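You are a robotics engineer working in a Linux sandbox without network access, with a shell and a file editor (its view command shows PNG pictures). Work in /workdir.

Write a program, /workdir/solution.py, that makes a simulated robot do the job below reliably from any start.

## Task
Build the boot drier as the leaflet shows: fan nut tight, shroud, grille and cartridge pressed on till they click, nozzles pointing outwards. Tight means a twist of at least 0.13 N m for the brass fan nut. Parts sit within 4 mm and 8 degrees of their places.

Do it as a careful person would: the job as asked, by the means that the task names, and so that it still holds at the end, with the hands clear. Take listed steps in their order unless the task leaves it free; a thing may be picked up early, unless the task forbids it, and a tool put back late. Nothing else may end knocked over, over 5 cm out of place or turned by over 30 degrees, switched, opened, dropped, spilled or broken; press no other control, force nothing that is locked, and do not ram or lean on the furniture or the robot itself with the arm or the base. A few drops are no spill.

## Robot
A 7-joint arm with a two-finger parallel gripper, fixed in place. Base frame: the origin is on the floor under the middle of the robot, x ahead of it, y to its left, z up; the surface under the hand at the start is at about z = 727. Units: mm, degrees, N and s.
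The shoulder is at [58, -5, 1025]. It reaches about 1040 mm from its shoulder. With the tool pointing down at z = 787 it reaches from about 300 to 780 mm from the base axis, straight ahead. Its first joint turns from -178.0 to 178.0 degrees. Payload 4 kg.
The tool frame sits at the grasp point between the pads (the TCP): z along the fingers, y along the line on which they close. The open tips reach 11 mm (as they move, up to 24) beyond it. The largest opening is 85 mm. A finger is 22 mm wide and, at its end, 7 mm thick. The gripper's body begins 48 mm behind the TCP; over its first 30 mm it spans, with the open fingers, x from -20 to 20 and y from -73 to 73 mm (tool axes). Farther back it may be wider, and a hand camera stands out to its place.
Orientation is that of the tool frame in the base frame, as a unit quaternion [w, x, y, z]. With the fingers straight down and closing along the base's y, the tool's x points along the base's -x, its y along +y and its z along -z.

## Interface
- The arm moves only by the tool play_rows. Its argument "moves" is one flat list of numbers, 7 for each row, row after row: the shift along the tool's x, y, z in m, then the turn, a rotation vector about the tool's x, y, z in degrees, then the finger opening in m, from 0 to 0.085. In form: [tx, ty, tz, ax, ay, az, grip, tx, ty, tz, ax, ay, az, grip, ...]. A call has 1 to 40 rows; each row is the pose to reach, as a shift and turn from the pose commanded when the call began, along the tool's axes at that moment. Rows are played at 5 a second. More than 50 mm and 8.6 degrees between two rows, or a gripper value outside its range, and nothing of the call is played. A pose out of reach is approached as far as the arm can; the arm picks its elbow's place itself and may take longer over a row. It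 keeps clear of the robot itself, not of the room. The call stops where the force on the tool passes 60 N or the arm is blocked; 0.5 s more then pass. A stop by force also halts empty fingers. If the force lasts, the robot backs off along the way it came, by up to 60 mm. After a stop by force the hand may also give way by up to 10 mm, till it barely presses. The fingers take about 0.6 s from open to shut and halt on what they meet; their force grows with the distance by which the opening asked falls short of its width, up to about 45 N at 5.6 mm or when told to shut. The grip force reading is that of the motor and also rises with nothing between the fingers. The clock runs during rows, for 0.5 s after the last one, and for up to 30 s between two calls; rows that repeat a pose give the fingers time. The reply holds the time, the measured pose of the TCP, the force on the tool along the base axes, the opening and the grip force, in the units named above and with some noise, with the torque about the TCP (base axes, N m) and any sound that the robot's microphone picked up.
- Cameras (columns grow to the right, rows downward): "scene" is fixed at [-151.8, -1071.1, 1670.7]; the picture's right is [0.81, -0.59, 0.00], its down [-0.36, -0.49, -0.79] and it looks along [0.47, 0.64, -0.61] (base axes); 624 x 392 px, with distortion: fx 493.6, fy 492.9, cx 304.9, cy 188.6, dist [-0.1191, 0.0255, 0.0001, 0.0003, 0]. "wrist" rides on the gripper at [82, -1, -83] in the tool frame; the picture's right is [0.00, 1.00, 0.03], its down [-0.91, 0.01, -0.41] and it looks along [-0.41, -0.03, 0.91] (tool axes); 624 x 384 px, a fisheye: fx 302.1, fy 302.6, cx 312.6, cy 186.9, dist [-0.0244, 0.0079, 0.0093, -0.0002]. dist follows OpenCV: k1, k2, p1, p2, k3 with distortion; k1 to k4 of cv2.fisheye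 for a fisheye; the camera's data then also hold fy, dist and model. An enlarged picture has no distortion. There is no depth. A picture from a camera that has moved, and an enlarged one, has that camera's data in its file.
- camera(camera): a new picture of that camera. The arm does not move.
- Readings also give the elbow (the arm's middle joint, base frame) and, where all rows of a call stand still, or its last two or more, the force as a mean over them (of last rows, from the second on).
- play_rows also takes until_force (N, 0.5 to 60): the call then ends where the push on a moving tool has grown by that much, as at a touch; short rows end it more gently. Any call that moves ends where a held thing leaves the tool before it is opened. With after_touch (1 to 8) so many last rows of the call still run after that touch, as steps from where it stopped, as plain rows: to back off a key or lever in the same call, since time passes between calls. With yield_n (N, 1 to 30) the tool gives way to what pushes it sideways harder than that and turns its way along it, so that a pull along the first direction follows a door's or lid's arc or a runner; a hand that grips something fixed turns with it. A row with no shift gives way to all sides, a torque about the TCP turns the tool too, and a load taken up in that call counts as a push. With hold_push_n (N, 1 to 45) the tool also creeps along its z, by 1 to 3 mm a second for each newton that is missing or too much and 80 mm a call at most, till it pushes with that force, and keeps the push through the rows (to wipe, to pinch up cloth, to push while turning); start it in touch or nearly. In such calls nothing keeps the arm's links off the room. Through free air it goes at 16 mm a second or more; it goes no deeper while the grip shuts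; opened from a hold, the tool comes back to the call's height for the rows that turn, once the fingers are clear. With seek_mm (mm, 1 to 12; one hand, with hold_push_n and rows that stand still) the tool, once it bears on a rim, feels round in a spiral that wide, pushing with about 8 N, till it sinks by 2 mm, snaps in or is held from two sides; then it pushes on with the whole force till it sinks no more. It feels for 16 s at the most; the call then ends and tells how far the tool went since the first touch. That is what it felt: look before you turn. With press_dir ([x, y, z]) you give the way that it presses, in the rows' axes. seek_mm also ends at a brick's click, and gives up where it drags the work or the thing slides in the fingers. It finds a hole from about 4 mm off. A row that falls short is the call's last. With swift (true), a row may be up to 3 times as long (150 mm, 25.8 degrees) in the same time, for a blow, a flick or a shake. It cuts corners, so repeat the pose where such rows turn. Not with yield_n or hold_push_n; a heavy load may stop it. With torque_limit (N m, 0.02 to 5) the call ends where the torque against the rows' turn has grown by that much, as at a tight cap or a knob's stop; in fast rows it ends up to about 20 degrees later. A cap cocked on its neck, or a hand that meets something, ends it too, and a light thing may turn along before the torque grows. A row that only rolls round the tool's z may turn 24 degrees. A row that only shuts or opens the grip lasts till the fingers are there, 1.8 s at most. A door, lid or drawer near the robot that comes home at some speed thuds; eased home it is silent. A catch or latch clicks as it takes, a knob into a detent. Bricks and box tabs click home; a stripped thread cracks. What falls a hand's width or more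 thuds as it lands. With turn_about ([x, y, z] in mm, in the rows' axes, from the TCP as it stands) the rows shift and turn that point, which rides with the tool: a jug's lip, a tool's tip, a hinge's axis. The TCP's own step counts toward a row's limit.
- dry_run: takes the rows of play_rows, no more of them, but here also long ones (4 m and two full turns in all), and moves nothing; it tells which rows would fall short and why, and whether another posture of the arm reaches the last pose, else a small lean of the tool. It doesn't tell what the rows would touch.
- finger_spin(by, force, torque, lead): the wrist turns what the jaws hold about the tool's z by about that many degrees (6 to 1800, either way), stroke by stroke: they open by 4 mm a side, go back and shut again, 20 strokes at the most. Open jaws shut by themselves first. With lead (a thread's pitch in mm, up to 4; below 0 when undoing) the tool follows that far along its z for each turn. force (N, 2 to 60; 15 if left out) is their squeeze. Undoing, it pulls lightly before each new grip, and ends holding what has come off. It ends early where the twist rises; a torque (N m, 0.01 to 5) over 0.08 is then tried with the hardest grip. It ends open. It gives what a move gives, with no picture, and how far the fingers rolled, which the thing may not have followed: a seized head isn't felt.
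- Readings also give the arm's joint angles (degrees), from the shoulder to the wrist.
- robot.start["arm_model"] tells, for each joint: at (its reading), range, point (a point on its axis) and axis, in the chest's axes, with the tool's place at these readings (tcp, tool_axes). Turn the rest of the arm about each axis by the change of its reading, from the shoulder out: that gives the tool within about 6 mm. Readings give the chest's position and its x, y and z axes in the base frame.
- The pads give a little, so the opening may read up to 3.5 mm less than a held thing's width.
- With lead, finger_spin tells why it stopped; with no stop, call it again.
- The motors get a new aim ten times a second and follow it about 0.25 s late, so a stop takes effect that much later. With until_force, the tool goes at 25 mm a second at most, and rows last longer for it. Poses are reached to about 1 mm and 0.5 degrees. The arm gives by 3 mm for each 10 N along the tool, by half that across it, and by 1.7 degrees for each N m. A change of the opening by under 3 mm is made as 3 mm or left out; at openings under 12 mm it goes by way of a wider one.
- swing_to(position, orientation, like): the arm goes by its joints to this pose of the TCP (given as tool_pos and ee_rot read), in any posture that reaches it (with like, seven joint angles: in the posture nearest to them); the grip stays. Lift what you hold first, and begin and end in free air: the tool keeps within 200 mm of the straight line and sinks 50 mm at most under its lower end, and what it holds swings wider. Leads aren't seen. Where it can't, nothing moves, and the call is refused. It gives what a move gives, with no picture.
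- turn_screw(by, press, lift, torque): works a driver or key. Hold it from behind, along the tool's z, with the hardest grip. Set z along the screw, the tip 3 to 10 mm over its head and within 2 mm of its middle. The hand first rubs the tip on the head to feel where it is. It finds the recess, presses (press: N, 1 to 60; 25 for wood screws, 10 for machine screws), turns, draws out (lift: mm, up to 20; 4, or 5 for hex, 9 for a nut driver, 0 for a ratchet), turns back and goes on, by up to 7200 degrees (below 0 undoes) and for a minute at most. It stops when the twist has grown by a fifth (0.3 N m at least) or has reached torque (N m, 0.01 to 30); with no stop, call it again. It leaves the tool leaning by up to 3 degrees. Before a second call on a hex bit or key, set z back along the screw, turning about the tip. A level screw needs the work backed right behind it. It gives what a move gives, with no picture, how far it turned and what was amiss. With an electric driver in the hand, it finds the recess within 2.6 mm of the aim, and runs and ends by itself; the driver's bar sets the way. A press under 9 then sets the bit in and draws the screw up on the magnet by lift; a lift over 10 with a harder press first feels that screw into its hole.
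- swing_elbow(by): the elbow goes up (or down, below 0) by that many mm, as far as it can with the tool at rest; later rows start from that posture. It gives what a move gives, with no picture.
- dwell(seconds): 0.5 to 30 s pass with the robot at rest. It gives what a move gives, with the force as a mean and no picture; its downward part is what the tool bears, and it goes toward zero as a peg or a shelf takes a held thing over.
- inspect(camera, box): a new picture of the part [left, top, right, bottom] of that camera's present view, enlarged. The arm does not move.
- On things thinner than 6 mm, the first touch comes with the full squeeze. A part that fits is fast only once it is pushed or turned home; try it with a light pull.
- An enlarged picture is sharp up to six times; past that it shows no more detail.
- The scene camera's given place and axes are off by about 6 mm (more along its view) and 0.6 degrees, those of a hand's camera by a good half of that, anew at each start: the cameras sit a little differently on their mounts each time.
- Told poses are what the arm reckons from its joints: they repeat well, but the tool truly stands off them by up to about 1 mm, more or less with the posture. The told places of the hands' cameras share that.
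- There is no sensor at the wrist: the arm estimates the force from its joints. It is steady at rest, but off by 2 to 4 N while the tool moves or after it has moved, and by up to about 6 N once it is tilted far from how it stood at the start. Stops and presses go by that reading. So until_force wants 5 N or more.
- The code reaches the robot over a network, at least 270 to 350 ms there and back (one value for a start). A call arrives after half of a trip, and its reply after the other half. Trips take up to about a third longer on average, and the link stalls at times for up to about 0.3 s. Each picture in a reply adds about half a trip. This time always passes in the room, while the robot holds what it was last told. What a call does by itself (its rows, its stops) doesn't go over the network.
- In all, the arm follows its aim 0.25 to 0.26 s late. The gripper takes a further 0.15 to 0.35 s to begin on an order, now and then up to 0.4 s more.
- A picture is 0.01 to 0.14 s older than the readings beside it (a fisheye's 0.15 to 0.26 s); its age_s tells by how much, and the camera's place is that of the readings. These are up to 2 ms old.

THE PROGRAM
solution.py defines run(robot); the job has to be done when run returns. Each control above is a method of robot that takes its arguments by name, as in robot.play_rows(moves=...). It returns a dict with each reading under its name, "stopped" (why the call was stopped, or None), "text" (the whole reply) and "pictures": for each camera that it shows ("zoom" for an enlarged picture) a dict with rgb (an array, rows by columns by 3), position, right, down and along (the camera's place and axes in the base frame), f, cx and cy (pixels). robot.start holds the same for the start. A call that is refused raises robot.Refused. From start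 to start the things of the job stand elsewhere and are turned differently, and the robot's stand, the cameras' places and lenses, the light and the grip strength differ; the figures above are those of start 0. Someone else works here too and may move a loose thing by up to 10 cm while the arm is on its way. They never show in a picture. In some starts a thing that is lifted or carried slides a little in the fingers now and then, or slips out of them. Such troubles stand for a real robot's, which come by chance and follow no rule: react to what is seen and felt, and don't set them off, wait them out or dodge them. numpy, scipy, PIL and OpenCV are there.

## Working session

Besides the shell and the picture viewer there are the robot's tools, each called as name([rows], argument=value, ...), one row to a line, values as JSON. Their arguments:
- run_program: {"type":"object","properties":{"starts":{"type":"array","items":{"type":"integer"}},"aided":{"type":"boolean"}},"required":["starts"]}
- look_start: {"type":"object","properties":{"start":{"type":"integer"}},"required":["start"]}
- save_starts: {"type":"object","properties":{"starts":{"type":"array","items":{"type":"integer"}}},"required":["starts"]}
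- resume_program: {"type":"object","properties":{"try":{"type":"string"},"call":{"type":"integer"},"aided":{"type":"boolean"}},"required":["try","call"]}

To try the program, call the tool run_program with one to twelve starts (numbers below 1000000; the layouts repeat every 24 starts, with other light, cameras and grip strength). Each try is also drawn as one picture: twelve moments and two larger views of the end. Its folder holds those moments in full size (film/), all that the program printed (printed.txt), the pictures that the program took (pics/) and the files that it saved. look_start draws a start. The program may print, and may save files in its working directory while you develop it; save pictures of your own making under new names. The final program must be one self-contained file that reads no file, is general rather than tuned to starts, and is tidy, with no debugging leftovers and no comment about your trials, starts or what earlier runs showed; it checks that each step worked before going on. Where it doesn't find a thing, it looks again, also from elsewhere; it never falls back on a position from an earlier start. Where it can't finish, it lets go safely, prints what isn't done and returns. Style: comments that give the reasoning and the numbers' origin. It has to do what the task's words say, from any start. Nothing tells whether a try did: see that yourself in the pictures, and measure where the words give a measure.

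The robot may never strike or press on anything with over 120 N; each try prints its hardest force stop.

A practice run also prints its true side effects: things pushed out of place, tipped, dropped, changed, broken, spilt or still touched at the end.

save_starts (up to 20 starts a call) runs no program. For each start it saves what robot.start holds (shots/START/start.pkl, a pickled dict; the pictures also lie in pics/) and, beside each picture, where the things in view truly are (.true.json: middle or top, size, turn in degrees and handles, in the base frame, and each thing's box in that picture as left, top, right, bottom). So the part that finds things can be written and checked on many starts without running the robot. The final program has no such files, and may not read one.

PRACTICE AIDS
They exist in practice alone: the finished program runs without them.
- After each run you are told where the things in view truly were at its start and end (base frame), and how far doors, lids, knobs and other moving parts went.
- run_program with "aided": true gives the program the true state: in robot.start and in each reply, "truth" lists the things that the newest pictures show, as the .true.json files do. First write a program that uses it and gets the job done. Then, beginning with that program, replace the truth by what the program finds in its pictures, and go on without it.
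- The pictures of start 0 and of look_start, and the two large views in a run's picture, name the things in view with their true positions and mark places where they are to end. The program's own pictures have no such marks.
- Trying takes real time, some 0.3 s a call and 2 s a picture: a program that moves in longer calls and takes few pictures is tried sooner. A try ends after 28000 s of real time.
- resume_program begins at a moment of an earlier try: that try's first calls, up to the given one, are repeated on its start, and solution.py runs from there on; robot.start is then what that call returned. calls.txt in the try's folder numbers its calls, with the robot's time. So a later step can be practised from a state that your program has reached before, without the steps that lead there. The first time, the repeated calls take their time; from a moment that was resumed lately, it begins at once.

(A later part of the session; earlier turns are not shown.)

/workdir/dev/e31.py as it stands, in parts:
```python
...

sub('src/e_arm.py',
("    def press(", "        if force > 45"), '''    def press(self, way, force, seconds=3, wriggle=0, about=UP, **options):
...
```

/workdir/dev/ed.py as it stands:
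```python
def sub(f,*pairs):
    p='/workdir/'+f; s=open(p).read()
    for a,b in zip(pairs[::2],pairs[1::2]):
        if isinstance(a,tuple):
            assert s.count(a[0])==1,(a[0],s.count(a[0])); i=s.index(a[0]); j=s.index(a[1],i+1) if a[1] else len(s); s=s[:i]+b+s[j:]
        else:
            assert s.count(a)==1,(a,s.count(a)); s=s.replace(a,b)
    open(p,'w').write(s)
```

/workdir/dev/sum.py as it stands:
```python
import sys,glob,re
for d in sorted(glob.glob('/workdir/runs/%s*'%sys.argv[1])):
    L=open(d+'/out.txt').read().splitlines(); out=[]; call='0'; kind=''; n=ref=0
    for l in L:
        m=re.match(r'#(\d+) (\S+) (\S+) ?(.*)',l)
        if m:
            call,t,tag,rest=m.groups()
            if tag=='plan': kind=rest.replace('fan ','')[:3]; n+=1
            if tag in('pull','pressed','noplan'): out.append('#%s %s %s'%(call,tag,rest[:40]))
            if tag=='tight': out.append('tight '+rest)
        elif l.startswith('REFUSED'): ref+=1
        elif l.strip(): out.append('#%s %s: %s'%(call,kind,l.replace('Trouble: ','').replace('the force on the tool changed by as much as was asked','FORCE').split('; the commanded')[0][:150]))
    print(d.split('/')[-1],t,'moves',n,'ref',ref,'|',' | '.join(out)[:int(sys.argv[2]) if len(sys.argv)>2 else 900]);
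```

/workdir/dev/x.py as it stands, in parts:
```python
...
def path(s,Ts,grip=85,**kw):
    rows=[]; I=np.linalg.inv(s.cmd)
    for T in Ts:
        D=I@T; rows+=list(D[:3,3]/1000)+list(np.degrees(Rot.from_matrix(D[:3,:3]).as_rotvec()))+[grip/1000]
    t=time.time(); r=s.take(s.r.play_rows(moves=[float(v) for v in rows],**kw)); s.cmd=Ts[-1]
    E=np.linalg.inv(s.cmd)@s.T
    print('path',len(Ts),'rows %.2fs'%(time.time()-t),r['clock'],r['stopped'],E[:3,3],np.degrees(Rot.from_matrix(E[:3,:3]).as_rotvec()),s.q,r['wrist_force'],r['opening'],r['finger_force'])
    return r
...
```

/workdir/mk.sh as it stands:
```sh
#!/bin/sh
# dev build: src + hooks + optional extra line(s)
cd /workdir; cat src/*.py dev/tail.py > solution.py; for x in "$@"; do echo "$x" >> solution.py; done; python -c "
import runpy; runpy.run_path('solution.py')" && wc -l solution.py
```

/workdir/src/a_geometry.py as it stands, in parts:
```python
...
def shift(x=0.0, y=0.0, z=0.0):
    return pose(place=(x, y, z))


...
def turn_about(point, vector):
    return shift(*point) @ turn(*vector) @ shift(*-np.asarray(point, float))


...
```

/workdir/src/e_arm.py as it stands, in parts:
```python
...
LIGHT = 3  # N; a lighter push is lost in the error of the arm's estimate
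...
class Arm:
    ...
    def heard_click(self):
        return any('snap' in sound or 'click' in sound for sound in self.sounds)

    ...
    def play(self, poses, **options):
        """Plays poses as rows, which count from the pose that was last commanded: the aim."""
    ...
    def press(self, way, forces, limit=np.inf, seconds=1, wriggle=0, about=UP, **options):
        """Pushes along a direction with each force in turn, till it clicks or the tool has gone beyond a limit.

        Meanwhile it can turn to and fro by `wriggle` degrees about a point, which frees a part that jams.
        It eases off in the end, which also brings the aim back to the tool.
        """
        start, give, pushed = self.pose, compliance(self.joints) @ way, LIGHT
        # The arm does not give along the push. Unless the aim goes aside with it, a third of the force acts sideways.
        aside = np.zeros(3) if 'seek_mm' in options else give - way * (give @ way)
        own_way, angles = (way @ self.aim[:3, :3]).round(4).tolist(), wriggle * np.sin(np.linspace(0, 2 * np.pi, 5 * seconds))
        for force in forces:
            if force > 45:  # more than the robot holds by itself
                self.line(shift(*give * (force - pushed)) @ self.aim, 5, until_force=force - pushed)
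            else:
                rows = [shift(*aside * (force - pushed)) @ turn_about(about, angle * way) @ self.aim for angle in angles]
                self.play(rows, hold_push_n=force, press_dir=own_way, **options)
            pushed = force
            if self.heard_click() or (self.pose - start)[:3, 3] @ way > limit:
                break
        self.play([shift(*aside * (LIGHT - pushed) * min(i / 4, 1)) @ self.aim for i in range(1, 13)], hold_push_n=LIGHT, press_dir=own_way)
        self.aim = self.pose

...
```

```bash
cd /workdir && grep -h "hold_push" runs/02[14]*/moves.txt | grep blocked | cut -c1-220; cat > /tmp/e.py <<'EOF'
import sys; sys.path.insert(0,'dev')
from ed import sub
sub('src/e_arm.py',
('''            if force > 45:  # more than''', '''        self.play([shift(*aside * (LIGHT'''),
'''            # The robot holds 45 N at most by itself; more comes from setting the aim deeper.
            step, holding = (give, {}) if force > 45 else (aside, dict(hold_push_n=force, press_dir=own_way))
            rows = [shift(*step * (force - pushed)) @ turn_about(about, angle * way) @ self.aim for angle in angles]
            stopped = self.play(rows, **holding, **options)['stopped']
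            pushed = LIGHT if stopped else force  # a stop takes the push away
            if stopped or self.heard_click() or (self.pose - start)[:3, 3] @ way > limit:
                break
''')
EOF
python /tmp/e.py && sed -n '/def press/,/def relax/p' src/e_arm.py; cat src/g_worker.py
```

```text
427 1006.2 play_rows {'hold_push_n': 45, 'press_dir': [0.0, 0.0, 1.0]} 15 [0. 0. 0. 0. 0. 0. 0.] -> [708.9, -214.3, 847.2] F [0.3, 2.2, 3.9] T [-0.05, -0.1, 0.0] 0.0 q [-18.  60.   1.  44.  -0.  74. -99.] {'stopped': 'st
400 943.5 play_rows {'hold_push_n': 45, 'press_dir': [-0.3795, -0.0016, 0.9252]} 15 [0. 0. 0. 0. 0. 0. 0.] -> [774.4, -66.6, 878.3] F [-2.2, 0.4, 3.6] T [-0.06, 0.15, -0.02] 57.6 q [-15.  52.  -4.  61. -17.  50.  51.] {'
464 1086.2 play_rows {'hold_push_n': 45, 'press_dir': [0.2663, -0.006, 0.9639]} 15 [0. 0. 0. 0. 0. 0. 0.] -> [777.0, -39.7, 839.7] F [-5.1, 2.5, 4.5] T [-0.13, 0.58, -0.22] 25.6 q [ -1.  59.  -2.  50.  10.  60. 148.] {'s
499 1161.3 play_rows {'hold_push_n': 45, 'press_dir': [-0.2756, -0.0, 0.9613]} 15 [0. 0. 0. 0. 0. 0. 0.] -> [787.0, -39.4, 855.8] F [-1.5, 2.6, 3.4] T [-0.37, -0.08, -0.17] 0.0 q [ -9.  63.  -1.  39. -13.  70.  58.] {'st
301 725.0 play_rows {'hold_push_n': 45, 'press_dir': [0.2578, -0.0036, 0.9662]} 15 [0. 0. 0. 0. 0. 0. 0.] -> [783.7, -27.6, 857.6] F [-4.1, -1.3, 4.4] T [0.09, -0.04, 0.15] 57.7 q [  -6.   62.    1.   41.  -11.   70. -14
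    def press(self, way, forces, limit=np.inf, seconds=1, wriggle=0, about=UP, **options):
        """Pushes along a direction with each force in turn, till it clicks or the tool has gone beyond a limit.

        Meanwhile it can turn to and fro by `wriggle` degrees about a point, which frees a part that jams.
        It eases off in the end, which also brings the aim back to the tool.
        """
        start, give, pushed = self.pose, compliance(self.joints) @ way, LIGHT
        # The arm does not give along the push. Unless the aim goes aside with it, a third of the force acts sideways.
        aside = np.zeros(3) if 'seek_mm' in options else give - way * (give @ way)
        own_way, angles = (way @ self.aim[:3, :3]).round(4).tolist(), wriggle * np.sin(np.linspace(0, 2 * np.pi, 5 * seconds))
        for force in forces:
            # The robot holds 45 N at most by itself; more comes from setting the aim deeper.
            step, holding = (give, {}) if force > 45 else (aside, dict(hold_push_n=force, press_dir=own_way))
            rows = [shift(*step * (force - pushed)) @ turn_about(about, angle * way) @ self.aim for angle in angles]
            stopped = self.play(rows, **holding, **options)['stopped']
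            pushed = LIGHT if stopped else force  # a stop takes the push away
            if stopped or self.heard_click() or (self.pose - start)[:3, 3] @ way > limit:
                break
        self.play([shift(*aside * (LIGHT - pushed) * min(i / 4, 1)) @ self.aim for i in range(1, 13)], hold_push_n=LIGHT, press_dir=own_way)
        self.aim = self.pose

    def relax(self):


# ---------------------------------------------------------------------------
# Getting about and looking.
# ---------------------------------------------------------------------------

TABLE = 727.0  # about the table's height, as the robot's description gives it; the cameras find the true one


class Trouble(Exception):
    """A step did not go as planned."""


def bearing(point):
    return np.degrees(np.arctan2(point[1], point[0]))


def table_colour(views):
    """The table is grey and fills most of each picture, so the middle colour is the camera's cast."""
    pixels = np.vstack([view.image[::8, ::8].reshape(-1, 3) for view in views])
    pixels = pixels[(pixels.max(1) < 240) & (pixels.min(1) > 25)]
    return np.median(pixels / pixels.mean(1, keepdims=True), 0)


class Scout:
    """Moves the arm clear of what is known, and keeps that knowledge up to date."""

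    def __init__(self, robot):
        self.arm, self.scene = Arm(robot), None
        self.load, self.in_hand, self.width = None, np.eye(4), 0  # the part that is held, its pose in the tool frame, its width
        self.stance = None  # the one that the hand is down at, and has to back out of
        self.unsure = []  # points round which things may not be as they are believed to be

    def check(self, trouble=None):
        """Makes sure that nothing has stopped a move and that the load is still there."""
        if self.load:
            self.load.pose = self.arm.pose @ self.in_hand
            if self.arm.opening < self.width / 2 - 0.5 or 'left the tool' in str(trouble):
                self.scene.parts.remove(self.load)
                self.scene.lost += [Thing(self.load.kind, self.stance.part)] if self.stance else []
                trouble, self.load = f'the {self.load.kind.name} has slipped out of the fingers', None
        if trouble:
            self.unsure.append(apply(self.arm.pose, 20 * UP))
            raise Trouble(trouble)

    def travel(self, goal, joints):
        """Swings to a pose by a clear way. Tells whether there was one."""
        arm, refused, obstacles = self.arm, [], self.scene and Obstacles(self.scene, self.load)
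        shapes = [(hand(round(arm.opening)).shape, np.eye(4))] + ([(self.load.kind.shape, self.in_hand)] if self.load else [])
        if obstacles and any(obstacles.room(shape, arm.pose @ offset) < 1 for shape, offset in shapes):
            self.check(arm.line(shift(z=HOVER) @ arm.aim, until_force=15))
        if np.all(np.less(gap(arm.pose, goal), (10, 3))):
            self.check(arm.line(goal))
            return True
        while len(refused) < (4 if obstacles else 1):
            stops = obstacles.route((arm.pose, arm.joints), (goal, joints), shapes, refused) if obstacles else [(goal, joints)]
            try:
                for stop in stops or ():
                    refused.append(stop[1])
                    self.check(arm.swing(*stop))
                    refused.pop()
                return bool(stops)
            except arm.robot.Refused:
                pass
        return False

    def look(self, point, radius, eyes):
        """A list with one view of a ball, from the best of these (cost, eye, heading) that can be reached, or with none."""
        arm, choices = self.arm, []
        for cost, eye, heading in eyes:
            tool = arm.looking(eye, point, bearing(point) + heading)
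            choices += [(cost + awkwardness(q) + np.abs(q - arm.joints).max() / 200, tool, q) for q in postures(tool)]
        obstacles, tries = self.scene and Obstacles(self.scene), 4
        for _, tool, joints in sorted(choices, key=lambda c: c[0]):
            if tries and (not obstacles or obstacles.crowding(hand(85).shape, tool, 15) + obstacles.forearm_crowding(joints) < 1):
                if self.travel(tool, joints):
                    return [arm.picture(point, radius)]
                tries -= 1
        return []

    def look_down(self, point, height, radius):
        """A view from overhead, or from as near to that as the arm reaches."""
        return self.look(point, radius, [(abs(back) / 100, point + height * UP - back * unit(point * (1, 1, 0)), 0)
                                         for back in range(-40, 400, 40)])

    def look_around(self, point, radius, sides=((180, 10, 0), (110, 35, 0), (-110, 35, 0))):
        """Views from several sides. Each is a bearing (180 is the robot's side), a lean and the camera's heading."""
        views, near = [], (-40, -20, 0, 20, 40)
        for side, lean, heading in sides:
            views += self.look(point, radius, [
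                ((abs(aside) + abs(roll)) / 30 + abs(steeper) / 10 + farther / 60,
                 apply(shift(*point) @ turn(z=bearing(point) + side + aside) @ turn(y=lean - steeper), (200 + radius + farther) * UP),
                 heading + roll)
                for aside, roll, steeper, farther in itertools.product(near, near, (10, 0, -10, -20), (0, 100))])
        return views

    def scan(self, height):
        """Views from a grid over the mat and a hand's width round it; each place is in two to four of them."""
        return [view for i, x in enumerate((-480, -255, -30, 195, 420)) for y in (-150, 50, 250)[::(-1) ** i]
                for view in self.look_down(apply(self.scene.mat.pose, (x, y, 0)), height, 235)]

    def find_workplace(self):
        """Finds the base and the mat from high up: first straight ahead, then more to the sides, then nearer."""
        views = []
        for places in ([(630, -200), (630, 20), (630, 240)], [(500, 450), (760, 0), (500, -450)], [(450, -150), (450, 150)]):
            aside = np.random.uniform(-80, 80) if self.scene else 0  # a second try should not get the same pictures
            views += [view for x, y in places for view in self.look_down(np.array([x, y + aside, TABLE]), 550, 330)]
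            self.arm.white = table_colour(views)
            for view in views:
                view.white, view.colours = self.arm.white, {}
            base = find_base(views, TABLE + MAT_HEIGHT)
            mat = base and find_mat(views, base)
            if mat:
                return mat, base
        raise Trouble('the base and its mat were not found')

    def survey(self):
        arm = self.arm
        scene = self.scene = Scene(*self.find_workplace())
        views = self.scan(480)
        scene.map_strangers(views)
        sides = (100, 35, 0), (180, 15, 120), (180, 40, 0), (180, 15, -120), (-100, 35, 0)
        close = self.look_around(apply(scene.base.pose, 65 * UP), 140, sides)
        arm.mount_error = calibrate(scene, views + close, arm.mount_error)
        if min(scene.base.score, scene.mat.score) < LIKELY:
            arm.mount_error = np.eye(4)
            raise Trouble('the views of the base and its mat do not agree')
        scene.update(views, scene.in_the_open)
        scene.map_strangers(views)
        self.search(PARTS, (400,))
        scene.map_strangers(views)

    def study(self, point, radius=110):
        self.scene.update(self.look_around(point, radius), self.scene.in_the_open)

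    def search(self, kinds, heights):
        """Looks closer at doubtful finds. While a part of these kinds is missing, scans the table again from each height."""
        scene, studied = self.scene, []
        for height in (*heights, None):
            for _ in range(8):
                hints = [hint for hint in scene.hints if scene.missing(hint.kind)]
                leads = [lead for lead in scene.doubtful() + hints if lead.kind in kinds
                         and all(length(lead.middle - point) > 50 for point in studied)]
                if leads:
                    studied.append(max(leads, key=lambda lead: lead.score).middle)
                    self.study(studied[-1])
            scene.hints = []
            if not height or not any(map(scene.missing, kinds)):
                break
            scene.update(self.scan(height), scene.in_the_open)

    def measure_base(self):
        """Measures the base from three sides, and gives these views. If it is not where it was, finds it from high up."""
        scene = self.scene
        for _ in range(3):
            top = max(apply(inverse(scene.base.pose), thing.skin)[:, 2].max()
                      for thing in (scene.base, *filter(scene.on_base, scene.parts)))
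            views = self.look_around(apply(scene.base.pose, (DECK + top) / 2 * UP), 130 + top / 3)
            # The more is built in, the less shows of the base itself; but all except the ducts sit on it with hardly any play.
            firm = [part for part in scene.parts if part.built_in and part.kind not in PEGS]
            riders, others = [(part.kind, inverse(scene.base.pose) @ part.pose) for part in firm], set(scene.parts) - set(firm)
            starts = scene.base.pose, fit(BASE, scene.base.pose, views, others, (14, 10, 7, 4), doubt(10, 4), None, riders)[0]
            where, score = best_fit(BASE, starts, views, others, (3, 2, 1.5), doubt(3, 1), BASE.marks, riders)
            DBG('base', None, None, score, (inverse(scene.base.pose) @ where)[:3, 3], rotation_vector(inverse(scene.base.pose) @ where))
            if score > LIKELY:
                scene.move(scene.base, where)
                return views
            for thing, found in zip((scene.mat, scene.base), self.find_workplace()):
                scene.move(thing, found.pose)
        raise Trouble('the base could not be measured')
```

```bash
cd /workdir && ./mk.sh && mkdir -p old/src027 && cp src/*.py old/src027/ && grep -c "_Z = " solution.py; df -h /workdir | tail -1; du -sh runs
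```

```text
2303 solution.py
0
/dev/vda        252G  8.6G   73G  11% /
7.1G	runs
```

run_program(starts=[121,123,124,127,129,130,131,133,137,139])

```text
start 121: the program ran to its end; ended at 2391 s after 1054 calls; force stops 0; side effects: none; picture: runs/027_start121/film.png
truly, at the start (base frame, mm): boot drier base middle [750.0, -32.0, 795.0], turned -75.0 degrees; grey drip dish middle [529.0, 325.0, 757.0], turned 34.0 degrees; long white duct middle [800.0, 202.0, 795.0], turned -28.0 degrees; short yellow duct middle [663.0, 389.0, 785.0], turned 69.0 degrees; orange nozzle middle [722.0, -307.0, 799.0], turned -88.0 degrees; grey drip dish middle [537.0, 154.0, 757.0], turned 14.0 degrees; long white duct middle [703.0, 277.0, 807.0], turned 92.0 degrees; short yellow duct middle [607.0, 395.0, 785.0], turned -34.0 degrees; orange nozzle middle [660.0, -384.0, 766.0], turned -108.0 degrees; grey drip dish middle [377.0, 353.0, 752.0], turned 118.0 degrees; long white duct middle [635.0, 205.0, 807.0], turned 92.0 degrees; orange nozzle middle [573.0, -312.0, 799.0], turned -88.0 degrees; grey drip dish middle [382.0, 179.0, 753.0], turned 161.0 degrees; long white duct middle [633.0, 275.0, 807.0], turned 92.0 degrees; orange nozzle middle [418.0, -287.0, 766.0], turned 136.0 degrees; black fan rotor middle [497.0, 35.0, 762.0], turned 47.0 degrees
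truly, at the end (base frame, mm): boot drier base middle [758.0, -47.0, 794.0], turned -75.0 degrees; grey drip dish middle [776.0, 65.0, 805.0], turned -76.0 degrees; long white duct middle [694.0, 42.0, 864.0], turned -76.0 degrees; short yellow duct middle [701.0, 42.0, 938.0], turned 14.0 degrees; orange nozzle middle [847.0, -157.0, 940.0], turned -76.0 degrees; grey drip dish middle [690.0, 42.0, 814.0], turned 105.0 degrees; long white duct middle [781.0, 65.0, 856.0], turned 105.0 degrees; short yellow duct middle [788.0, 65.0, 930.0], turned 14.0 degrees; orange nozzle middle [789.0, 86.0, 997.0], turned 105.0 degrees; grey drip dish middle [742.0, -159.0, 809.0], turned -75.0 degrees; long white duct middle [747.0, -159.0, 860.0], turned 105.0 degrees; orange nozzle middle [761.0, -180.0, 948.0], turned -75.0 degrees; grey drip dish middle [829.0, -137.0, 801.0], turned -76.0 degrees; long white duct middle [834.0, -136.0, 852.0], turned 15.0 degrees; orange nozzle middle [702.0, 64.0, 1005.0], turned 104.0 degrees; white air filter middle [792.0, -40.0, 858.0], turned 176.0 degrees

start 123: the program ran to its end; ended at 962 s after 458 calls; force stops 0; side effects: none; picture: runs/027_start123/film.png
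truly, at the start (base frame, mm): boot drier base middle [715.0, 0.0, 780.0], turned -73.0 degrees; grey drip dish middle [586.0, 325.0, 740.0], turned 129.0 degrees; long white duct middle [682.0, 191.0, 790.0], turned -109.0 degrees; short yellow duct middle [706.0, 457.0, 756.0], turned 156.0 degrees; orange nozzle middle [886.0, -313.0, 746.0], turned 104.0 degrees; grey drip dish middle [465.0, 78.0, 737.0], turned 56.0 degrees; long white duct middle [622.0, 448.0, 778.0], turned -178.0 degrees; short yellow duct middle [693.0, 243.0, 768.0], turned 96.0 degrees; orange nozzle middle [740.0, -269.0, 783.0], turned -84.0 degrees; grey drip dish middle [449.0, 368.0, 740.0], turned 130.0 degrees; long white duct middle [679.0, 382.0, 790.0], turned 96.0 degrees; orange nozzle middle [652.0, -363.0, 749.0], turned -68.0 degrees; grey drip dish middle [430.0, 199.0, 728.0], turned -80.0 degrees; long white duct middle [686.0, 312.0, 790.0], turned 96.0 degrees; orange nozzle middle [608.0, -277.0, 783.0], turned 115.0 degrees; black fan rotor middle [571.0, 150.0, 745.0], turned 161.0 degrees
truly, at the end (base frame, mm): boot drier base middle [715.0, 0.0, 780.0], turned -73.0 degrees; grey drip dish middle [586.0, 325.0, 740.0], turned 129.0 degrees; long white duct middle [682.0, 191.0, 790.0], turned -109.0 degrees; short yellow duct middle [706.0, 457.0, 756.0], turned 156.0 degrees; orange nozzle middle [886.0, -313.0, 746.0], turned 104.0 degrees; grey drip dish middle [465.0, 78.0, 737.0], turned 56.0 degrees; long white duct middle [622.0, 448.0, 778.0], turned -178.0 degrees; short yellow duct middle [693.0, 243.0, 768.0], turned 96.0 degrees; orange nozzle middle [740.0, -270.0, 782.0], turned -84.0 degrees; grey drip dish middle [449.0, 368.0, 740.0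], turned 130.0 degrees; long white duct middle [679.0, 382.0, 790.0], turned 96.0 degrees; orange nozzle middle [652.0, -363.0, 749.0], turned -68.0 degrees; grey drip dish middle [430.0, 199.0, 728.0], turned -80.0 degrees; long white duct middle [686.0, 312.0, 790.0], turned 96.0 degrees; orange nozzle middle [607.0, -276.0, 783.0], turned 115.0 degrees; black fan rotor middle [742.0, 8.0, 804.0], turned 76.0 degrees

start 124: the program ran to its end; ended at 2379 s after 1038 calls; force stops 0; side effects: none; picture: runs/027_start124/film.png
truly, at the start (base frame, mm): boot drier base middle [732.0, -102.0, 794.0], turned 103.0 degrees; grey drip dish middle [516.0, 306.0, 754.0], turned -81.0 degrees; long white duct middle [800.0, 148.0, 792.0], turned -12.0 degrees; short yellow duct middle [681.0, 366.0, 782.0], turned -142.0 degrees; orange nozzle middle [830.0, -373.0, 763.0], turned 157.0 degrees; grey drip dish middle [533.0, 157.0, 754.0], turned 31.0 degrees; long white duct middle [667.0, 244.0, 804.0], turned 102.0 degrees; short yellow duct middle [598.0, 230.0, 782.0], turned 102.0 degrees; orange nozzle middle [712.0, -343.0, 797.0], turned -78.0 degrees; grey drip dish middle [410.0, 286.0, 754.0], turned 57.0 degrees; long white duct middle [613.0, 162.0, 804.0], turned 102.0 degrees; orange nozzle middle [615.0, -443.0, 763.0], turned -39.0 degrees; grey drip dish middle [431.0, 132.0, 754.0], turned -81.0 degrees; long white duct middle [584.0, 299.0, 804.0], turned 102.0 degrees; orange nozzle middle [424.0, -369.0, 751.0], turned -39.0 degrees; black fan rotor middle [551.0, -46.0, 759.0], turned -84.0 degrees
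truly, at the end (base frame, mm): boot drier base middle [733.0, -103.0, 794.0], turned 103.0 degrees; grey drip dish middle [665.0, -13.0, 807.0], turned -76.0 degrees; long white duct middle [665.0, -13.0, 858.0], turned 103.0 degrees; short yellow duct middle [714.0, -215.0, 932.0], turned 103.0 degrees; orange nozzle middle [660.0, 9.0, 947.0], turned 104.0 degrees; grey drip dish middle [713.0, -215.0, 807.0], turned -76.0 degrees; long white duct middle [753.0, 8.0, 858.0], turned -167.0 degrees; short yellow duct middle [801.0, -194.0, 932.0], turned -167.0 degrees; orange nozzle middle [805.0, -215.0, 999.0], turned -77.0 degrees; grey drip dish middle [753.0, 8.0, 807.0], turned -77.0 degrees; long white duct middle [713.0, -215.0, 858.0], turned -77.0 degrees; orange nozzle middle [747.0, 30.0, 947.0], turned 104.0 degrees; grey drip dish middle [801.0, -195.0, 807.0], turned -76.0 degrees; long white duct middle [801.0, -194.0, 858.0], turned -166.0 degrees; orange nozzle middle [719.0, -237.0, 999.0], turned -77.0 degrees; white air filter middle [706.0, -109.0, 861.0], turned -97.0 degrees

start 127: the program ran to its end; ended at 1992 s after 924 calls; force stops 0; side effects: none; picture: runs/027_start127/film.png
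truly, at the start (base frame, mm): boot drier base middle [747.0, -69.0, 784.0], turned -75.0 degrees; grey drip dish middle [522.0, 344.0, 744.0], turned -91.0 degrees; long white duct middle [808.0, 202.0, 782.0], turned 14.0 degrees; short yellow duct middle [668.0, 416.0, 760.0], turned 170.0 degrees; orange nozzle middle [784.0, -321.0, 753.0], turned 135.0 degrees; grey drip dish middle [564.0, 178.0, 744.0], turned -16.0 degrees; long white duct middle [706.0, 276.0, 794.0], turned 93.0 degrees; short yellow duct middle [611.0, 391.0, 772.0], turned 70.0 degrees; orange nozzle middle [667.0, -312.0, 786.0], turned -87.0 degrees; grey drip dish middle [368.0, 344.0, 739.0], turned -24.0 degrees; long white duct middle [641.0, 201.0, 794.0], turned 93.0 degrees; orange nozzle middle [425.0, -321.0, 748.0], turned -17.0 degrees; grey drip dish middle [453.0, 193.0, 744.0], turned 104.0 degrees; long white duct middle [574.0, 273.0, 794.0], turned 155.0 degrees; orange nozzle middle [607.0, -392.0, 760.0], turned -82.0 degrees; black fan rotor middle [503.0, 61.0, 749.0], turned -6.0 degrees
truly, at the end (base frame, mm): boot drier base middle [747.0, -69.0, 784.0], turned -75.0 degrees; grey drip dish middle [816.0, -158.0, 797.0], turned -75.0 degrees; long white duct middle [730.0, -181.0, 848.0], turned -75.0 degrees; short yellow duct middle [677.0, 20.0, 922.0], turned 104.0 degrees; orange nozzle middle [671.0, 42.0, 989.0], turned 104.0 degrees; grey drip dish middle [677.0, 21.0, 797.0], turned -75.0 degrees; long white duct middle [816.0, -158.0, 848.0], turned 15.0 degrees; short yellow duct middle [764.0, 43.0, 922.0], turned 105.0 degrees; orange nozzle middle [735.0, -202.0, 937.0], turned -75.0 degrees; grey drip dish middle [764.0, 44.0, 797.0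], turned 105.0 degrees; long white duct middle [764.0, 43.0, 848.0], turned -165.0 degrees; orange nozzle middle [758.0, 64.0, 989.0], turned 105.0 degrees; grey drip dish middle [730.0, -181.0, 797.0], turned -75.0 degrees; long white duct middle [677.0, 21.0, 848.0], turned -165.0 degrees; orange nozzle middle [822.0, -179.0, 937.0], turned -75.0 degrees; white air filter middle [774.0, -62.0, 851.0], turned -163.0 degrees

start 129: the program ran to its end; ended at 2178 s after 1000 calls; force stops 0; side effects: none; picture: runs/027_start129/film.png
truly, at the start (base frame, mm): boot drier base middle [725.0, -98.0, 783.0], turned -6.0 degrees; grey drip dish middle [531.0, 390.0, 745.0], turned 8.0 degrees; long white duct middle [773.0, 155.0, 795.0], turned -171.0 degrees; short yellow duct middle [621.0, 395.0, 773.0], turned 101.0 degrees; orange nozzle middle [733.0, -303.0, 787.0], turned -90.0 degrees; grey drip dish middle [563.0, 190.0, 745.0], turned 168.0 degrees; long white duct middle [731.0, 281.0, 795.0], turned 90.0 degrees; short yellow duct middle [661.0, 351.0, 773.0], turned 90.0 degrees; orange nozzle middle [714.0, -381.0, 754.0], turned 40.0 degrees; grey drip dish middle [417.0, 303.0, 742.0], turned -13.0 degrees; long white duct middle [661.0, 211.0, 795.0], turned 90.0 degrees; orange nozzle middle [458.0, -360.0, 754.0], turned 103.0 degrees; grey drip dish middle [437.0, 213.0, 745.0], turned 41.0 degrees; long white duct middle [661.0, 281.0, 795.0], turned 90.0 degrees; orange nozzle middle [520.0, -404.0, 754.0], turned 128.0 degrees; black fan rotor middle [532.0, 111.0, 750.0], turned 75.0 degrees
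truly, at the end (base frame, mm): boot drier base middle [725.0, -98.0, 783.0], turned -9.0 degrees; grey drip dish middle [835.0, -70.0, 794.0], turned -9.0 degrees; long white duct middle [617.0, -127.0, 849.0], turned 172.0 degrees; short yellow duct middle [632.0, -37.0, 923.0], turned -10.0 degrees; orange nozzle middle [845.0, -163.0, 934.0], turned -10.0 degrees; grey drip dish middle [616.0, -127.0, 798.0], turned -9.0 degrees; long white duct middle [836.0, -70.0, 845.0], turned 81.0 degrees; short yellow duct middle [618.0, -127.0, 923.0], turned -9.0 degrees; orange nozzle middle [612.0, -33.0, 990.0], turned 170.0 degrees; grey drip dish middle [821.0, -159.0, 794.0], turned 171.0 degrees; long white duct middle [631.0, -37.0, 849.0], turned 81.0 degrees; orange nozzle middle [598.0, -123.0, 991.0], turned 171.0 degrees; grey drip dish middle [630.0, -37.0, 798.0], turned -9.0 degrees; long white duct middle [822.0, -159.0, 845.0], turned 80.0 degrees; orange nozzle middle [859.0, -74.0, 934.0], turned -9.0 degrees; white air filter middle [731.0, -70.0, 850.0], turned 111.0 degrees

start 130: the program ran to its end; ended at 1974 s after 920 calls; force stops 0; side effects: none; picture: runs/027_start130/film.png
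truly, at the start (base frame, mm): boot drier base middle [690.0, -126.0, 797.0], turned 159.0 degrees; grey drip dish middle [542.0, 382.0, 759.0], turned -127.0 degrees; long white duct middle [771.0, 218.0, 797.0], turned -55.0 degrees; short yellow duct middle [675.0, 427.0, 787.0], turned 50.0 degrees; orange nozzle middle [688.0, -279.0, 802.0], turned -91.0 degrees; grey drip dish middle [542.0, 242.0, 759.0], turned 61.0 degrees; long white duct middle [703.0, 305.0, 809.0], turned 89.0 degrees; short yellow duct middle [633.0, 307.0, 787.0], turned 89.0 degrees; orange nozzle middle [595.0, -388.0, 768.0], turned -66.0 degrees; grey drip dish middle [390.0, 409.0, 756.0], turned 0.0 degrees; long white duct middle [632.0, 237.0, 809.0], turned 89.0 degrees; orange nozzle middle [538.0, -275.0, 802.0], turned -91.0 degrees; grey drip dish middle [394.0, 234.0, 758.0], turned -41.0 degrees; long white duct middle [635.0, 377.0, 809.0], turned 89.0 degrees; orange nozzle middle [450.0, -263.0, 802.0], turned -9.0 degrees; black fan rotor middle [515.0, 157.0, 764.0], turned -18.0 degrees
truly, at the end (base frame, mm): boot drier base middle [689.0, -128.0, 797.0], turned 157.0 degrees; grey drip dish middle [612.0, -46.0, 812.0], turned 157.0 degrees; long white duct middle [577.0, -128.0, 864.0], turned -113.0 degrees; short yellow duct middle [770.0, -210.0, 934.0], turned -23.0 degrees; orange nozzle middle [595.0, -37.0, 953.0], turned 156.0 degrees; grey drip dish middle [767.0, -210.0, 809.0], turned -23.0 degrees; long white duct middle [768.0, -210.0, 860.0], turned 67.0 degrees; short yellow duct middle [805.0, -127.0, 933.0], turned -23.0 degrees; orange nozzle middle [559.0, -120.0, 953.0], turned 157.0 degrees; grey drip dish middle [802.0, -128.0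, 808.0], turned 157.0 degrees; long white duct middle [613.0, -45.0, 863.0], turned 67.0 degrees; orange nozzle middle [791.0, -219.0, 1000.0], turned -23.0 degrees; grey drip dish middle [576.0, -128.0, 813.0], turned 157.0 degrees; long white duct middle [804.0, -127.0, 859.0], turned 67.0 degrees; orange nozzle middle [827.0, -136.0, 1000.0], turned -23.0 degrees; white air filter middle [679.0, -154.0, 865.0], turned 111.0 degrees

start 131: the program ran to its end; ended at 2543 s after 1166 calls; force stops 0; side effects: none; picture: runs/027_start131/film.png
truly, at the start (base frame, mm): boot drier base middle [626.0, -39.0, 786.0], turned -72.0 degrees; grey drip dish middle [461.0, 391.0, 746.0], turned -171.0 degrees; long white duct middle [519.0, 275.0, 796.0], turned -27.0 degrees; short yellow duct middle [561.0, 393.0, 774.0], turned -55.0 degrees; orange nozzle middle [681.0, -345.0, 755.0], turned 72.0 degrees; grey drip dish middle [374.0, 77.0, 746.0], turned 121.0 degrees; long white duct middle [650.0, 286.0, 796.0], turned 95.0 degrees; short yellow duct middle [532.0, 218.0, 774.0], turned -147.0 degrees; orange nozzle middle [786.0, -375.0, 749.0], turned 119.0 degrees; grey drip dish middle [320.0, 327.0, 742.0], turned -24.0 degrees; long white duct middle [577.0, 150.0, 796.0], turned 63.0 degrees; orange nozzle middle [387.0, -362.0, 746.0], turned -34.0 degrees; grey drip dish middle [332.0, 185.0, 741.0], turned 82.0 degrees; long white duct middle [580.0, 280.0, 796.0], turned 95.0 degrees; orange nozzle middle [500.0, -421.0, 755.0], turned 97.0 degrees; black fan rotor middle [491.0, -212.0, 751.0], turned -14.0 degrees
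truly, at the end (base frame, mm): boot drier base middle [627.0, -44.0, 786.0], turned -72.0 degrees; grey drip dish middle [703.0, -130.0, 799.0], turned 108.0 degrees; long white duct middle [553.0, 41.0, 850.0], turned 18.0 degrees; short yellow duct middle [639.0, 68.0, 924.0], turned 17.0 degrees; orange nozzle middle [546.0, 62.0, 991.0], turned 108.0 degrees; grey drip dish middle [617.0, -158.0, 799.0], turned 108.0 degrees; long white duct middle [638.0, 68.0, 850.0], turned 107.0 degrees; short yellow duct middle [553.0, 41.0, 924.0], turned -162.0 degrees; orange nozzle middle [709.0, -150.0, 939.0], turned -73.0 degrees; grey drip dish middle [639.0, 68.0, 799.0], turned 108.0 degrees; long white duct middle [617.0, -157.0, 850.0], turned -72.0 degrees; orange nozzle middle [632.0, 89.0, 991.0], turned 107.0 degrees; grey drip dish middle [553.0, 40.0, 799.0], turned -72.0 degrees; long white duct middle [702.0, -129.0, 850.0], turned 107.0 degrees; orange nozzle middle [624.0, -178.0, 939.0], turned -72.0 degrees; white air filter middle [654.0, -36.0, 853.0], turned 50.0 degrees

start 133: the program ran to its end; ended at 2352 s after 1053 calls; force stops 0; side effects: none; picture: runs/027_start133/film.png
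truly, at the start (base frame, mm): boot drier base middle [751.0, -135.0, 792.0], turned -109.0 degrees; grey drip dish middle [564.0, 204.0, 752.0], turned 124.0 degrees; long white duct middle [805.0, 117.0, 790.0], turned -28.0 degrees; short yellow duct middle [654.0, 109.0, 780.0], turned 92.0 degrees; orange nozzle middle [824.0, -409.0, 755.0], turned 73.0 degrees; grey drip dish middle [543.0, 86.0, 752.0], turned -109.0 degrees; long white duct middle [570.0, 294.0, 802.0], turned 25.0 degrees; short yellow duct middle [698.0, 296.0, 780.0], turned -87.0 degrees; orange nozzle middle [663.0, -405.0, 794.0], turned -88.0 degrees; grey drip dish middle [409.0, 248.0, 749.0], turned -13.0 degrees; long white duct middle [720.0, 251.0, 802.0], turned 92.0 degrees; orange nozzle middle [572.0, -444.0, 761.0], turned -152.0 degrees; grey drip dish middle [400.0, 96.0, 748.0], turned 132.0 degrees; long white duct middle [652.0, 179.0, 802.0], turned 92.0 degrees; orange nozzle middle [415.0, -452.0, 755.0], turned -15.0 degrees; black fan rotor middle [590.0, -3.0, 757.0], turned 76.0 degrees
truly, at the end (base frame, mm): boot drier base middle [750.0, -135.0, 792.0], turned -109.0 degrees; grey drip dish middle [742.0, -22.0, 805.0], turned 70.0 degrees; long white duct middle [743.0, -22.0, 856.0], turned 70.0 degrees; short yellow duct middle [515.0, -241.0, 760.0], turned -178.0 degrees; orange nozzle middle [825.0, -409.0, 755.0], turned 73.0 degrees; grey drip dish middle [758.0, -248.0, 805.0], turned 71.0 degrees; long white duct middle [673.0, -218.0, 856.0], turned -19.0 degrees; short yellow duct middle [777.0, -59.0, 819.0], turned 162.0 degrees; orange nozzle middle [663.0, -406.0, 794.0], turned -88.0 degrees; grey drip dish middle [828.0, -52.0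, 805.0], turned 72.0 degrees; long white duct middle [827.0, -52.0, 856.0], turned -20.0 degrees; orange nozzle middle [572.0, -444.0, 761.0], turned -152.0 degrees; grey drip dish middle [673.0, -218.0, 805.0], turned -110.0 degrees; long white duct middle [758.0, -248.0, 856.0], turned 161.0 degrees; orange nozzle middle [415.0, -451.0, 755.0], turned -15.0 degrees; green fan shroud middle [777.0, -144.0, 831.0], turned -18.0 degrees

start 137: the program ran to its end; ended at 1987 s after 897 calls; force stops 0; side effects: none; picture: runs/027_start137/film.png
truly, at the start (base frame, mm): boot drier base middle [687.0, -78.0, 799.0], turned -101.0 degrees; grey drip dish middle [591.0, 362.0, 759.0], turned -107.0 degrees; long white duct middle [802.0, 128.0, 809.0], turned 81.0 degrees; short yellow duct middle [647.0, 294.0, 787.0], turned -36.0 degrees; orange nozzle middle [730.0, -440.0, 768.0], turned -52.0 degrees; grey drip dish middle [625.0, 179.0, 759.0], turned 35.0 degrees; long white duct middle [747.0, 369.0, 809.0], turned -41.0 degrees; short yellow duct middle [651.0, 387.0, 787.0], turned 16.0 degrees; orange nozzle middle [653.0, -325.0, 802.0], turned -96.0 degrees; grey drip dish middle [471.0, 366.0, 755.0], turned 39.0 degrees; long white duct middle [713.0, 185.0, 809.0], turned 175.0 degrees; orange nozzle middle [578.0, -317.0, 802.0], turned -96.0 degrees; grey drip dish middle [458.0, 233.0, 754.0], turned -104.0 degrees; long white duct middle [720.0, 255.0, 809.0], turned 84.0 degrees; orange nozzle middle [396.0, -338.0, 763.0], turned 64.0 degrees; black fan rotor middle [531.0, 93.0, 764.0], turned 4.0 degrees
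truly, at the end (base frame, mm): boot drier base middle [687.0, -78.0, 799.0], turned -101.0 degrees; grey drip dish middle [623.0, -172.0, 812.0], turned 79.0 degrees; long white duct middle [664.0, 33.0, 863.0], turned 79.0 degrees; short yellow duct middle [664.0, 33.0, 937.0], turned -101.0 degrees; orange nozzle middle [618.0, -192.0, 953.0], turned -102.0 degrees; grey drip dish middle [711.0, -189.0, 812.0], turned 79.0 degrees; long white duct middle [623.0, -171.0, 863.0], turned -102.0 degrees; short yellow duct middle [751.0, 16.0, 937.0], turned -11.0 degrees; orange nozzle middle [669.0, 55.0, 1005.0], turned 78.0 degrees; grey drip dish middle [752.0, 16.0, 812.0], turned 79.0 degrees; long white duct middle [711.0, -188.0, 863.0], turned 170.0 degrees; orange nozzle middle [707.0, -210.0, 953.0], turned -100.0 degrees; grey drip dish middle [664.0, 34.0, 812.0], turned -101.0 degrees; long white duct middle [751.0, 15.0, 863.0], turned 79.0 degrees; orange nozzle middle [755.0, 37.0, 1005.0], turned 79.0 degrees; white air filter middle [715.0, -83.0, 867.0], turned 96.0 degrees

start 139: the program ran to its end; ended at 1953 s after 936 calls; force stops 0; side effects: none; picture: runs/027_start139/film.png
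truly, at the start (base frame, mm): boot drier base middle [650.0, 29.0, 792.0], turned 106.0 degrees; grey drip dish middle [516.0, 386.0, 752.0], turned 160.0 degrees; long white duct middle [767.0, 280.0, 790.0], turned -143.0 degrees; short yellow duct middle [533.0, 453.0, 780.0], turned 61.0 degrees; orange nozzle middle [809.0, -186.0, 755.0], turned -109.0 degrees; grey drip dish middle [522.0, 273.0, 752.0], turned -119.0 degrees; long white duct middle [664.0, 352.0, 802.0], turned 96.0 degrees; short yellow duct middle [627.0, 472.0, 780.0], turned 93.0 degrees; orange nozzle middle [658.0, -388.0, 757.0], turned -67.0 degrees; grey drip dish middle [339.0, 362.0, 748.0], turned -21.0 degrees; long white duct middle [601.0, 275.0, 802.0], turned 96.0 degrees; orange nozzle middle [574.0, -245.0, 794.0], turned -84.0 degrees; grey drip dish middle [410.0, 221.0, 752.0], turned 91.0 degrees; long white duct middle [594.0, 345.0, 802.0], turned 96.0 degrees; orange nozzle middle [415.0, -343.0, 756.0], turned 0.0 degrees; black fan rotor middle [470.0, 134.0, 757.0], turned -49.0 degrees
truly, at the end (base frame, mm): boot drier base middle [649.0, 29.0, 792.0], turned 106.0 degrees; grey drip dish middle [578.0, 117.0, 805.0], turned 105.0 degrees; long white duct middle [578.0, 117.0, 856.0], turned 105.0 degrees; short yellow duct middle [720.0, -59.0, 930.0], turned 105.0 degrees; orange nozzle middle [572.0, 138.0, 945.0], turned 106.0 degrees; grey drip dish middle [720.0, -60.0, 805.0], turned 105.0 degrees; long white duct middle [665.0, 141.0, 856.0], turned 15.0 degrees; short yellow duct middle [633.0, -83.0, 930.0], turned 105.0 degrees; orange nozzle middle [659.0, 162.0, 945.0], turned 105.0 degrees; grey drip dish middle [634.0, -83.0, 805.0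], turned -74.0 degrees; long white duct middle [634.0, -83.0, 856.0], turned 15.0 degrees; orange nozzle middle [726.0, -81.0, 997.0], turned -75.0 degrees; grey drip dish middle [665.0, 141.0, 805.0], turned -75.0 degrees; long white duct middle [721.0, -59.0, 856.0], turned 15.0 degrees; orange nozzle middle [639.0, -105.0, 997.0], turned -75.0 degrees; white air filter middle [622.0, 22.0, 859.0], turned 77.0 degrees
```

```bash
cd /workdir && python dev/sum.py 027 1500
```

```text
027_start121 2391s/2926 moves 29 ref 0 | tight 2070 [] | #485 dri: the fingers did not get the drip dish | #659 lon: the long duct did not go in | #795 noz: the nozzle is not where it was seen | #813 noz: the nozzle has slipped out of the fingers | #836 noz: the nozzle has slipped out of the fingers | #900 noz: the nozzle has slipped out of the fingers | #1052 noz: The boot drier is built.
027_start123 962s/1014 moves 13 ref 0 | #229 nut: the fan nut is not where it was seen | #255 nut: the fan nut is not where it was seen | #280 nut: the fan nut is not where it was seen | #305 nut: the fan nut is not where it was seen | #331 nut: the fan nut is not where it was seen | #356 nut: the fan nut is not where it was seen | #381 nut: the fan nut is not where it was seen | #406 nut: the fan nut is not where it was seen | #431 nut: the fan nut is not where it was seen | #456 nut: the fan nut is not where it was seen | #456 nut: Giving up: too many tries | #456 nut: Not fitted: fan nut, shroud, filter, grille, cartridge, drip dish, drip dish, drip dish, drip dish, long duct, long duct, long duct, long duct, short 
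027_start124 2379s/2925 moves 23 ref 0 | tight 2250 [] | #437 noplan cartridge | #939 noplan nozzle | #1036 noz: The boot drier is built.
027_start127 1992s/2571 moves 22 ref 0 | tight 2070 [] | #921 noz: The boot drier is built.
027_start129 2178s/2694 moves 27 ref 0 | tight 2160 [] | #505 dri: the drip dish has slipped out of the fingers | #599 lon: the long duct has slipped out of the fingers | #996 noz: The boot drier is built.
027_start130 1974s/2652 moves 22 ref 0 | tight 2700 [] | #917 noz: The boot drier is built.
027_start131 2543s/3053 moves 26 ref 4 | tight 2160 [] | #446 pressed -22.0 ['snap'] | #513 pressed -1.21 ['snap'] | #1159 noz: The boot drier is built.
027_start133 2352s/2952 moves 20 ref 0 | tight 2160 [] | #424 pressed -1.04 ['snap'] | #678 sho: the long duct is not where it was seen | #688 sho: the short duct did not go in | #766 sho: the long duct is not where it was seen | #825 sho: the long duct is not where it was seen | #903 sho: the short duct has slipped out of the fingers | #928 noplan short duct | #953 noplan short duct | #953 sho: no short duct was found that the hand can take | #953 noplan short duct | #978 noplan short duct | #978 sho: no short duct was found that the hand can take | #978 noplan short duct | #1002 noplan short duct | #1002 sho: no short duct was found that the hand can take | #1002 noplan short duct | #1027 noplan short duct | #1027 sho: no short duct was found that the hand can take | #1027 noplan short duct | #1050 noplan short duct | #1050 sho: no short duct was found that the hand can take | #1050 sho: Giving up: too many tries | #1050 sho: Not fitted: short duct, short duct, nozzle, nozzle, nozzle, nozzle.
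027_start137 1986s/2507 moves 22 ref 0 | tight 2160 [] | #895 noz: The boot drier is built.
027_start139 1953s/2594 moves 23 ref 0 | tight 2610 [] | #934 noz: The boot drier is built.
```

View /workdir/runs/027_start121/film.png

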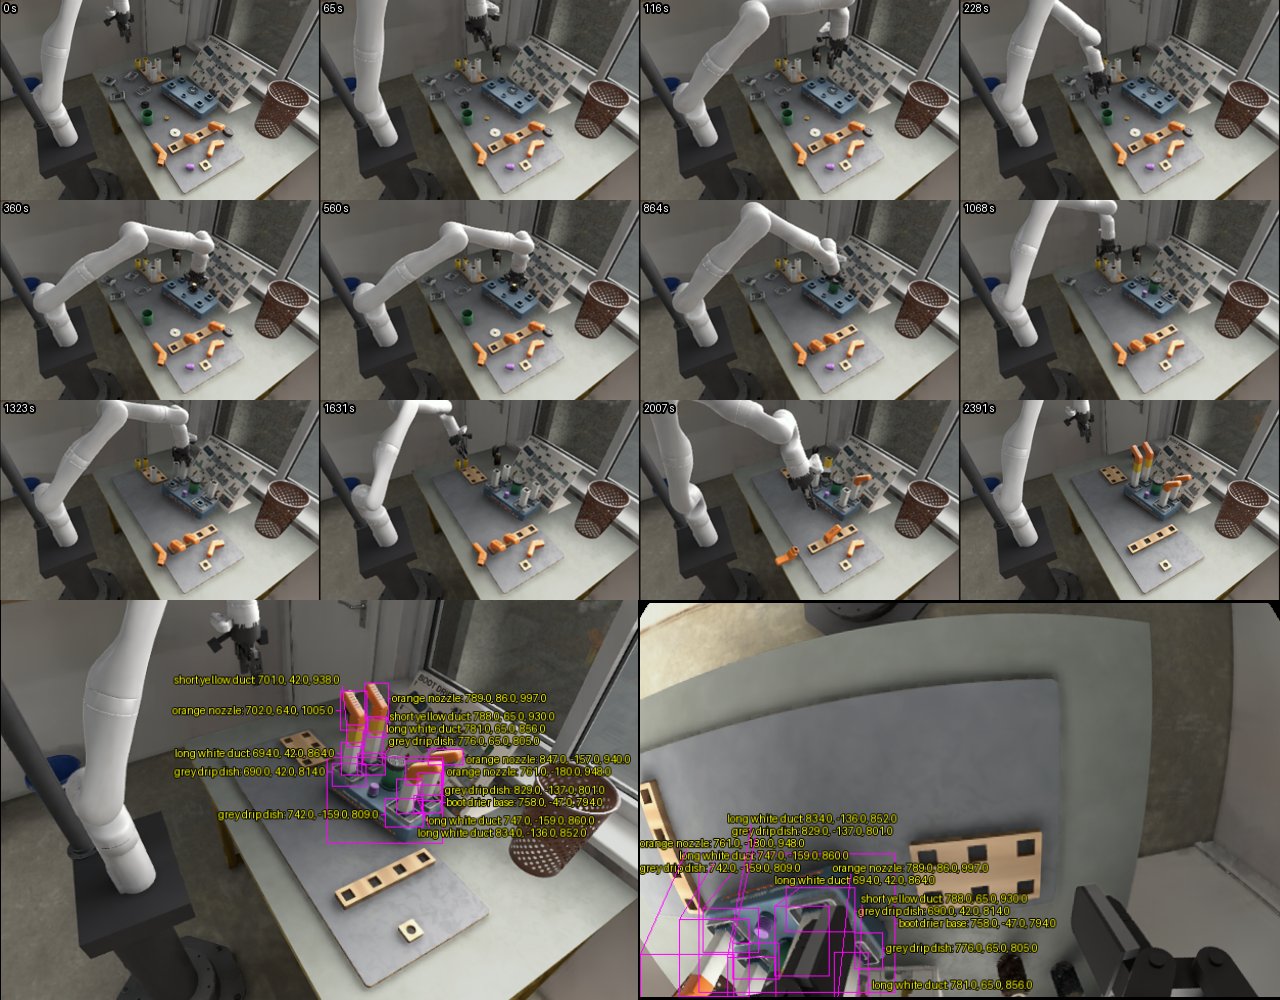

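```bash
cd /workdir && for s in 121 129 130; do echo == $s; grep -E " base [0-9]" runs/027_start$s/out.txt | grep -v update | cut -c1-150; done; sed -n '/plan fan nut/,$p' runs/027_start123/out.txt | head -40 | cut -c1-200
```

```text
== 121
#698 1598s/2136 base 0.63 [-0.09 -0.11 -0.26] [-0.35  0.16 -0.01]
#1052 2380s/2919 base 0.58 [0.1  1.69 0.07] [ 0.16  0.05 -0.1 ]
== 129
#996 2162s/2684 base 0.64 [ 0.49 -0.24 -0.13] [-0.02 -0.13  0.05]
== 130
#917 1962s/2644 base 0.63 [ 0.08 -0.14  0.25] [ 0.08 -0.04 -0.01]
#126 297s/456 plan fan nut 3.88 21.5 22.57 22.46 44 44 base
#132 309s/463 005_pick v33 0.48 [0.52 0.25 0.01] 0.33
#141 331s/487 held 0.4 0.52 [-5.33 -0.63  0.98] [ -0.55 -15.93  -0.32]
#141 331s/487 006_seat v34 0.79 [-0.31  1.05  0.04] [-0.   -0.   -0.01]
#144 337s/498 held 0.45 0.45 [-0.42  0.23 -0.24] [-0.04 -1.07 -0.03]
#144 337s/498 007_seat v35 0.83 [ 0.22 -0.34  0.03] [-0. -0. -0.]
#148 344s/507 held 0.46 0.57 [-2.16  0.19  4.08] [-0.44  3.29 -0.32]
#148 344s/507 008_seat v36 0.81 [-0.08  0.09  0.04] [ 0. -0.  0.]
#150 348s/511 off [-0.21 -0.1  -3.97] []
#154 354s/516 009_done v37 0.04 [ 0.27 -0.42 -0.  ] [0. 0. 0.]
#165 378s/529 base 0.75 [ 0.09  0.02 -0.53] [0.04 0.06 0.06]
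#165 378s/529 built fan rotor 0.57 [ 0.11 -0.14 -0.07] 0.0
#175 396s/541 update 3 base 0.78 mat 0.64 sho 0.61 MISSING []
#175 396s/541 plan fan nut 3.76 21.5 28.23 29.95 44 44 base
#180 405s/547 010_pick v44 0.42 [ 0.35 -0.12 -0.01] 0.36
#189 426s/571 held 0.35 0.5 [-3.8   0.08  0.75] [-0.07 -7.53 -0.05]
#189 426s/571 011_seat v45 0.83 [-0.12 -0.18  0.03] [0.   0.   0.01]
#192 431s/578 held 0.46 0.46 [-0.34 -0.23  0.03] [-0.05 -0.09 -0.04]
#192 431s/578 012_seat v46 0.83 [0.11 0.14 0.03] [-0.  0.  0.]
#196 437s/586 held 0.4 0.4 [-0.22  0.02  0.11] [-0.02 -0.05 -0.02]
#196 437s/586 013_seat v47 0.82 [ 0.11 -0.17  0.03] [-0.   -0.    0.03]
#198 442s/591 off [-0.08 -0.58  1.07] []
#203 448s/602 014_done v48 0.05 [-1.71 -0.26  0.  ] [-0.  0. -0.]
#215 474s/652 base 0.75 [-0.21 -0.09  0.19] [-0.08 -0.04 -0.05]
#215 474s/652 built fan rotor 0.57 [ 0.01  0.18 -0.07] 0.0
#225 492s/666 update 3 base 0.78 mat 0.64 sho 0.61 nut 0.39 MISSING []
#225 492s/666 plan fan nut 1.66 21.5 0.47 0.08 44 44 base
#229 504s/673 015_pick v55 0.3 [ 0.44  0.19 -0.  ] 0.08
Trouble: the fan nut is not where it was seen
#241 526s/689 base 0.74 [-0.14 -0.07  0.06] [-0.02  0.05 -0.01]
#241 526s/689 built fan rotor 0.59 [-0.1   0.08 -0.09] 0.0
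#251 545s/704 update 3 base 0.78 mat 0.64 sho 0.61 nut 0.40 MISSING []
#251 545s/705 plan fan nut 2.03 21.5 5.92 0.11 44 44 base
#255 554s/711 016_pick v62 0.24 [0.05 0.08 0.  ] 0.5
Trouble: the fan nut is not where it was seen
#266 574s/726 base 0.75 [ 0.08  0.19 -0.24] [ 0.06 -0.05  0.  ]
#266 574s/726 built fan rotor 0.59 [-0.06  0.08 -0.1 ] 0.0
#276 593s/740 update 3 base 0.78 mat 0.64 sho 0.61 nut 0.45 MISSING []
#276 593s/741 plan fan nut 2.01 21.5 3.78 0.05 44 44 base
#280 603s/747 017_pick v69 0.26 [-0.18  0.01  0.  ] 0.15
```

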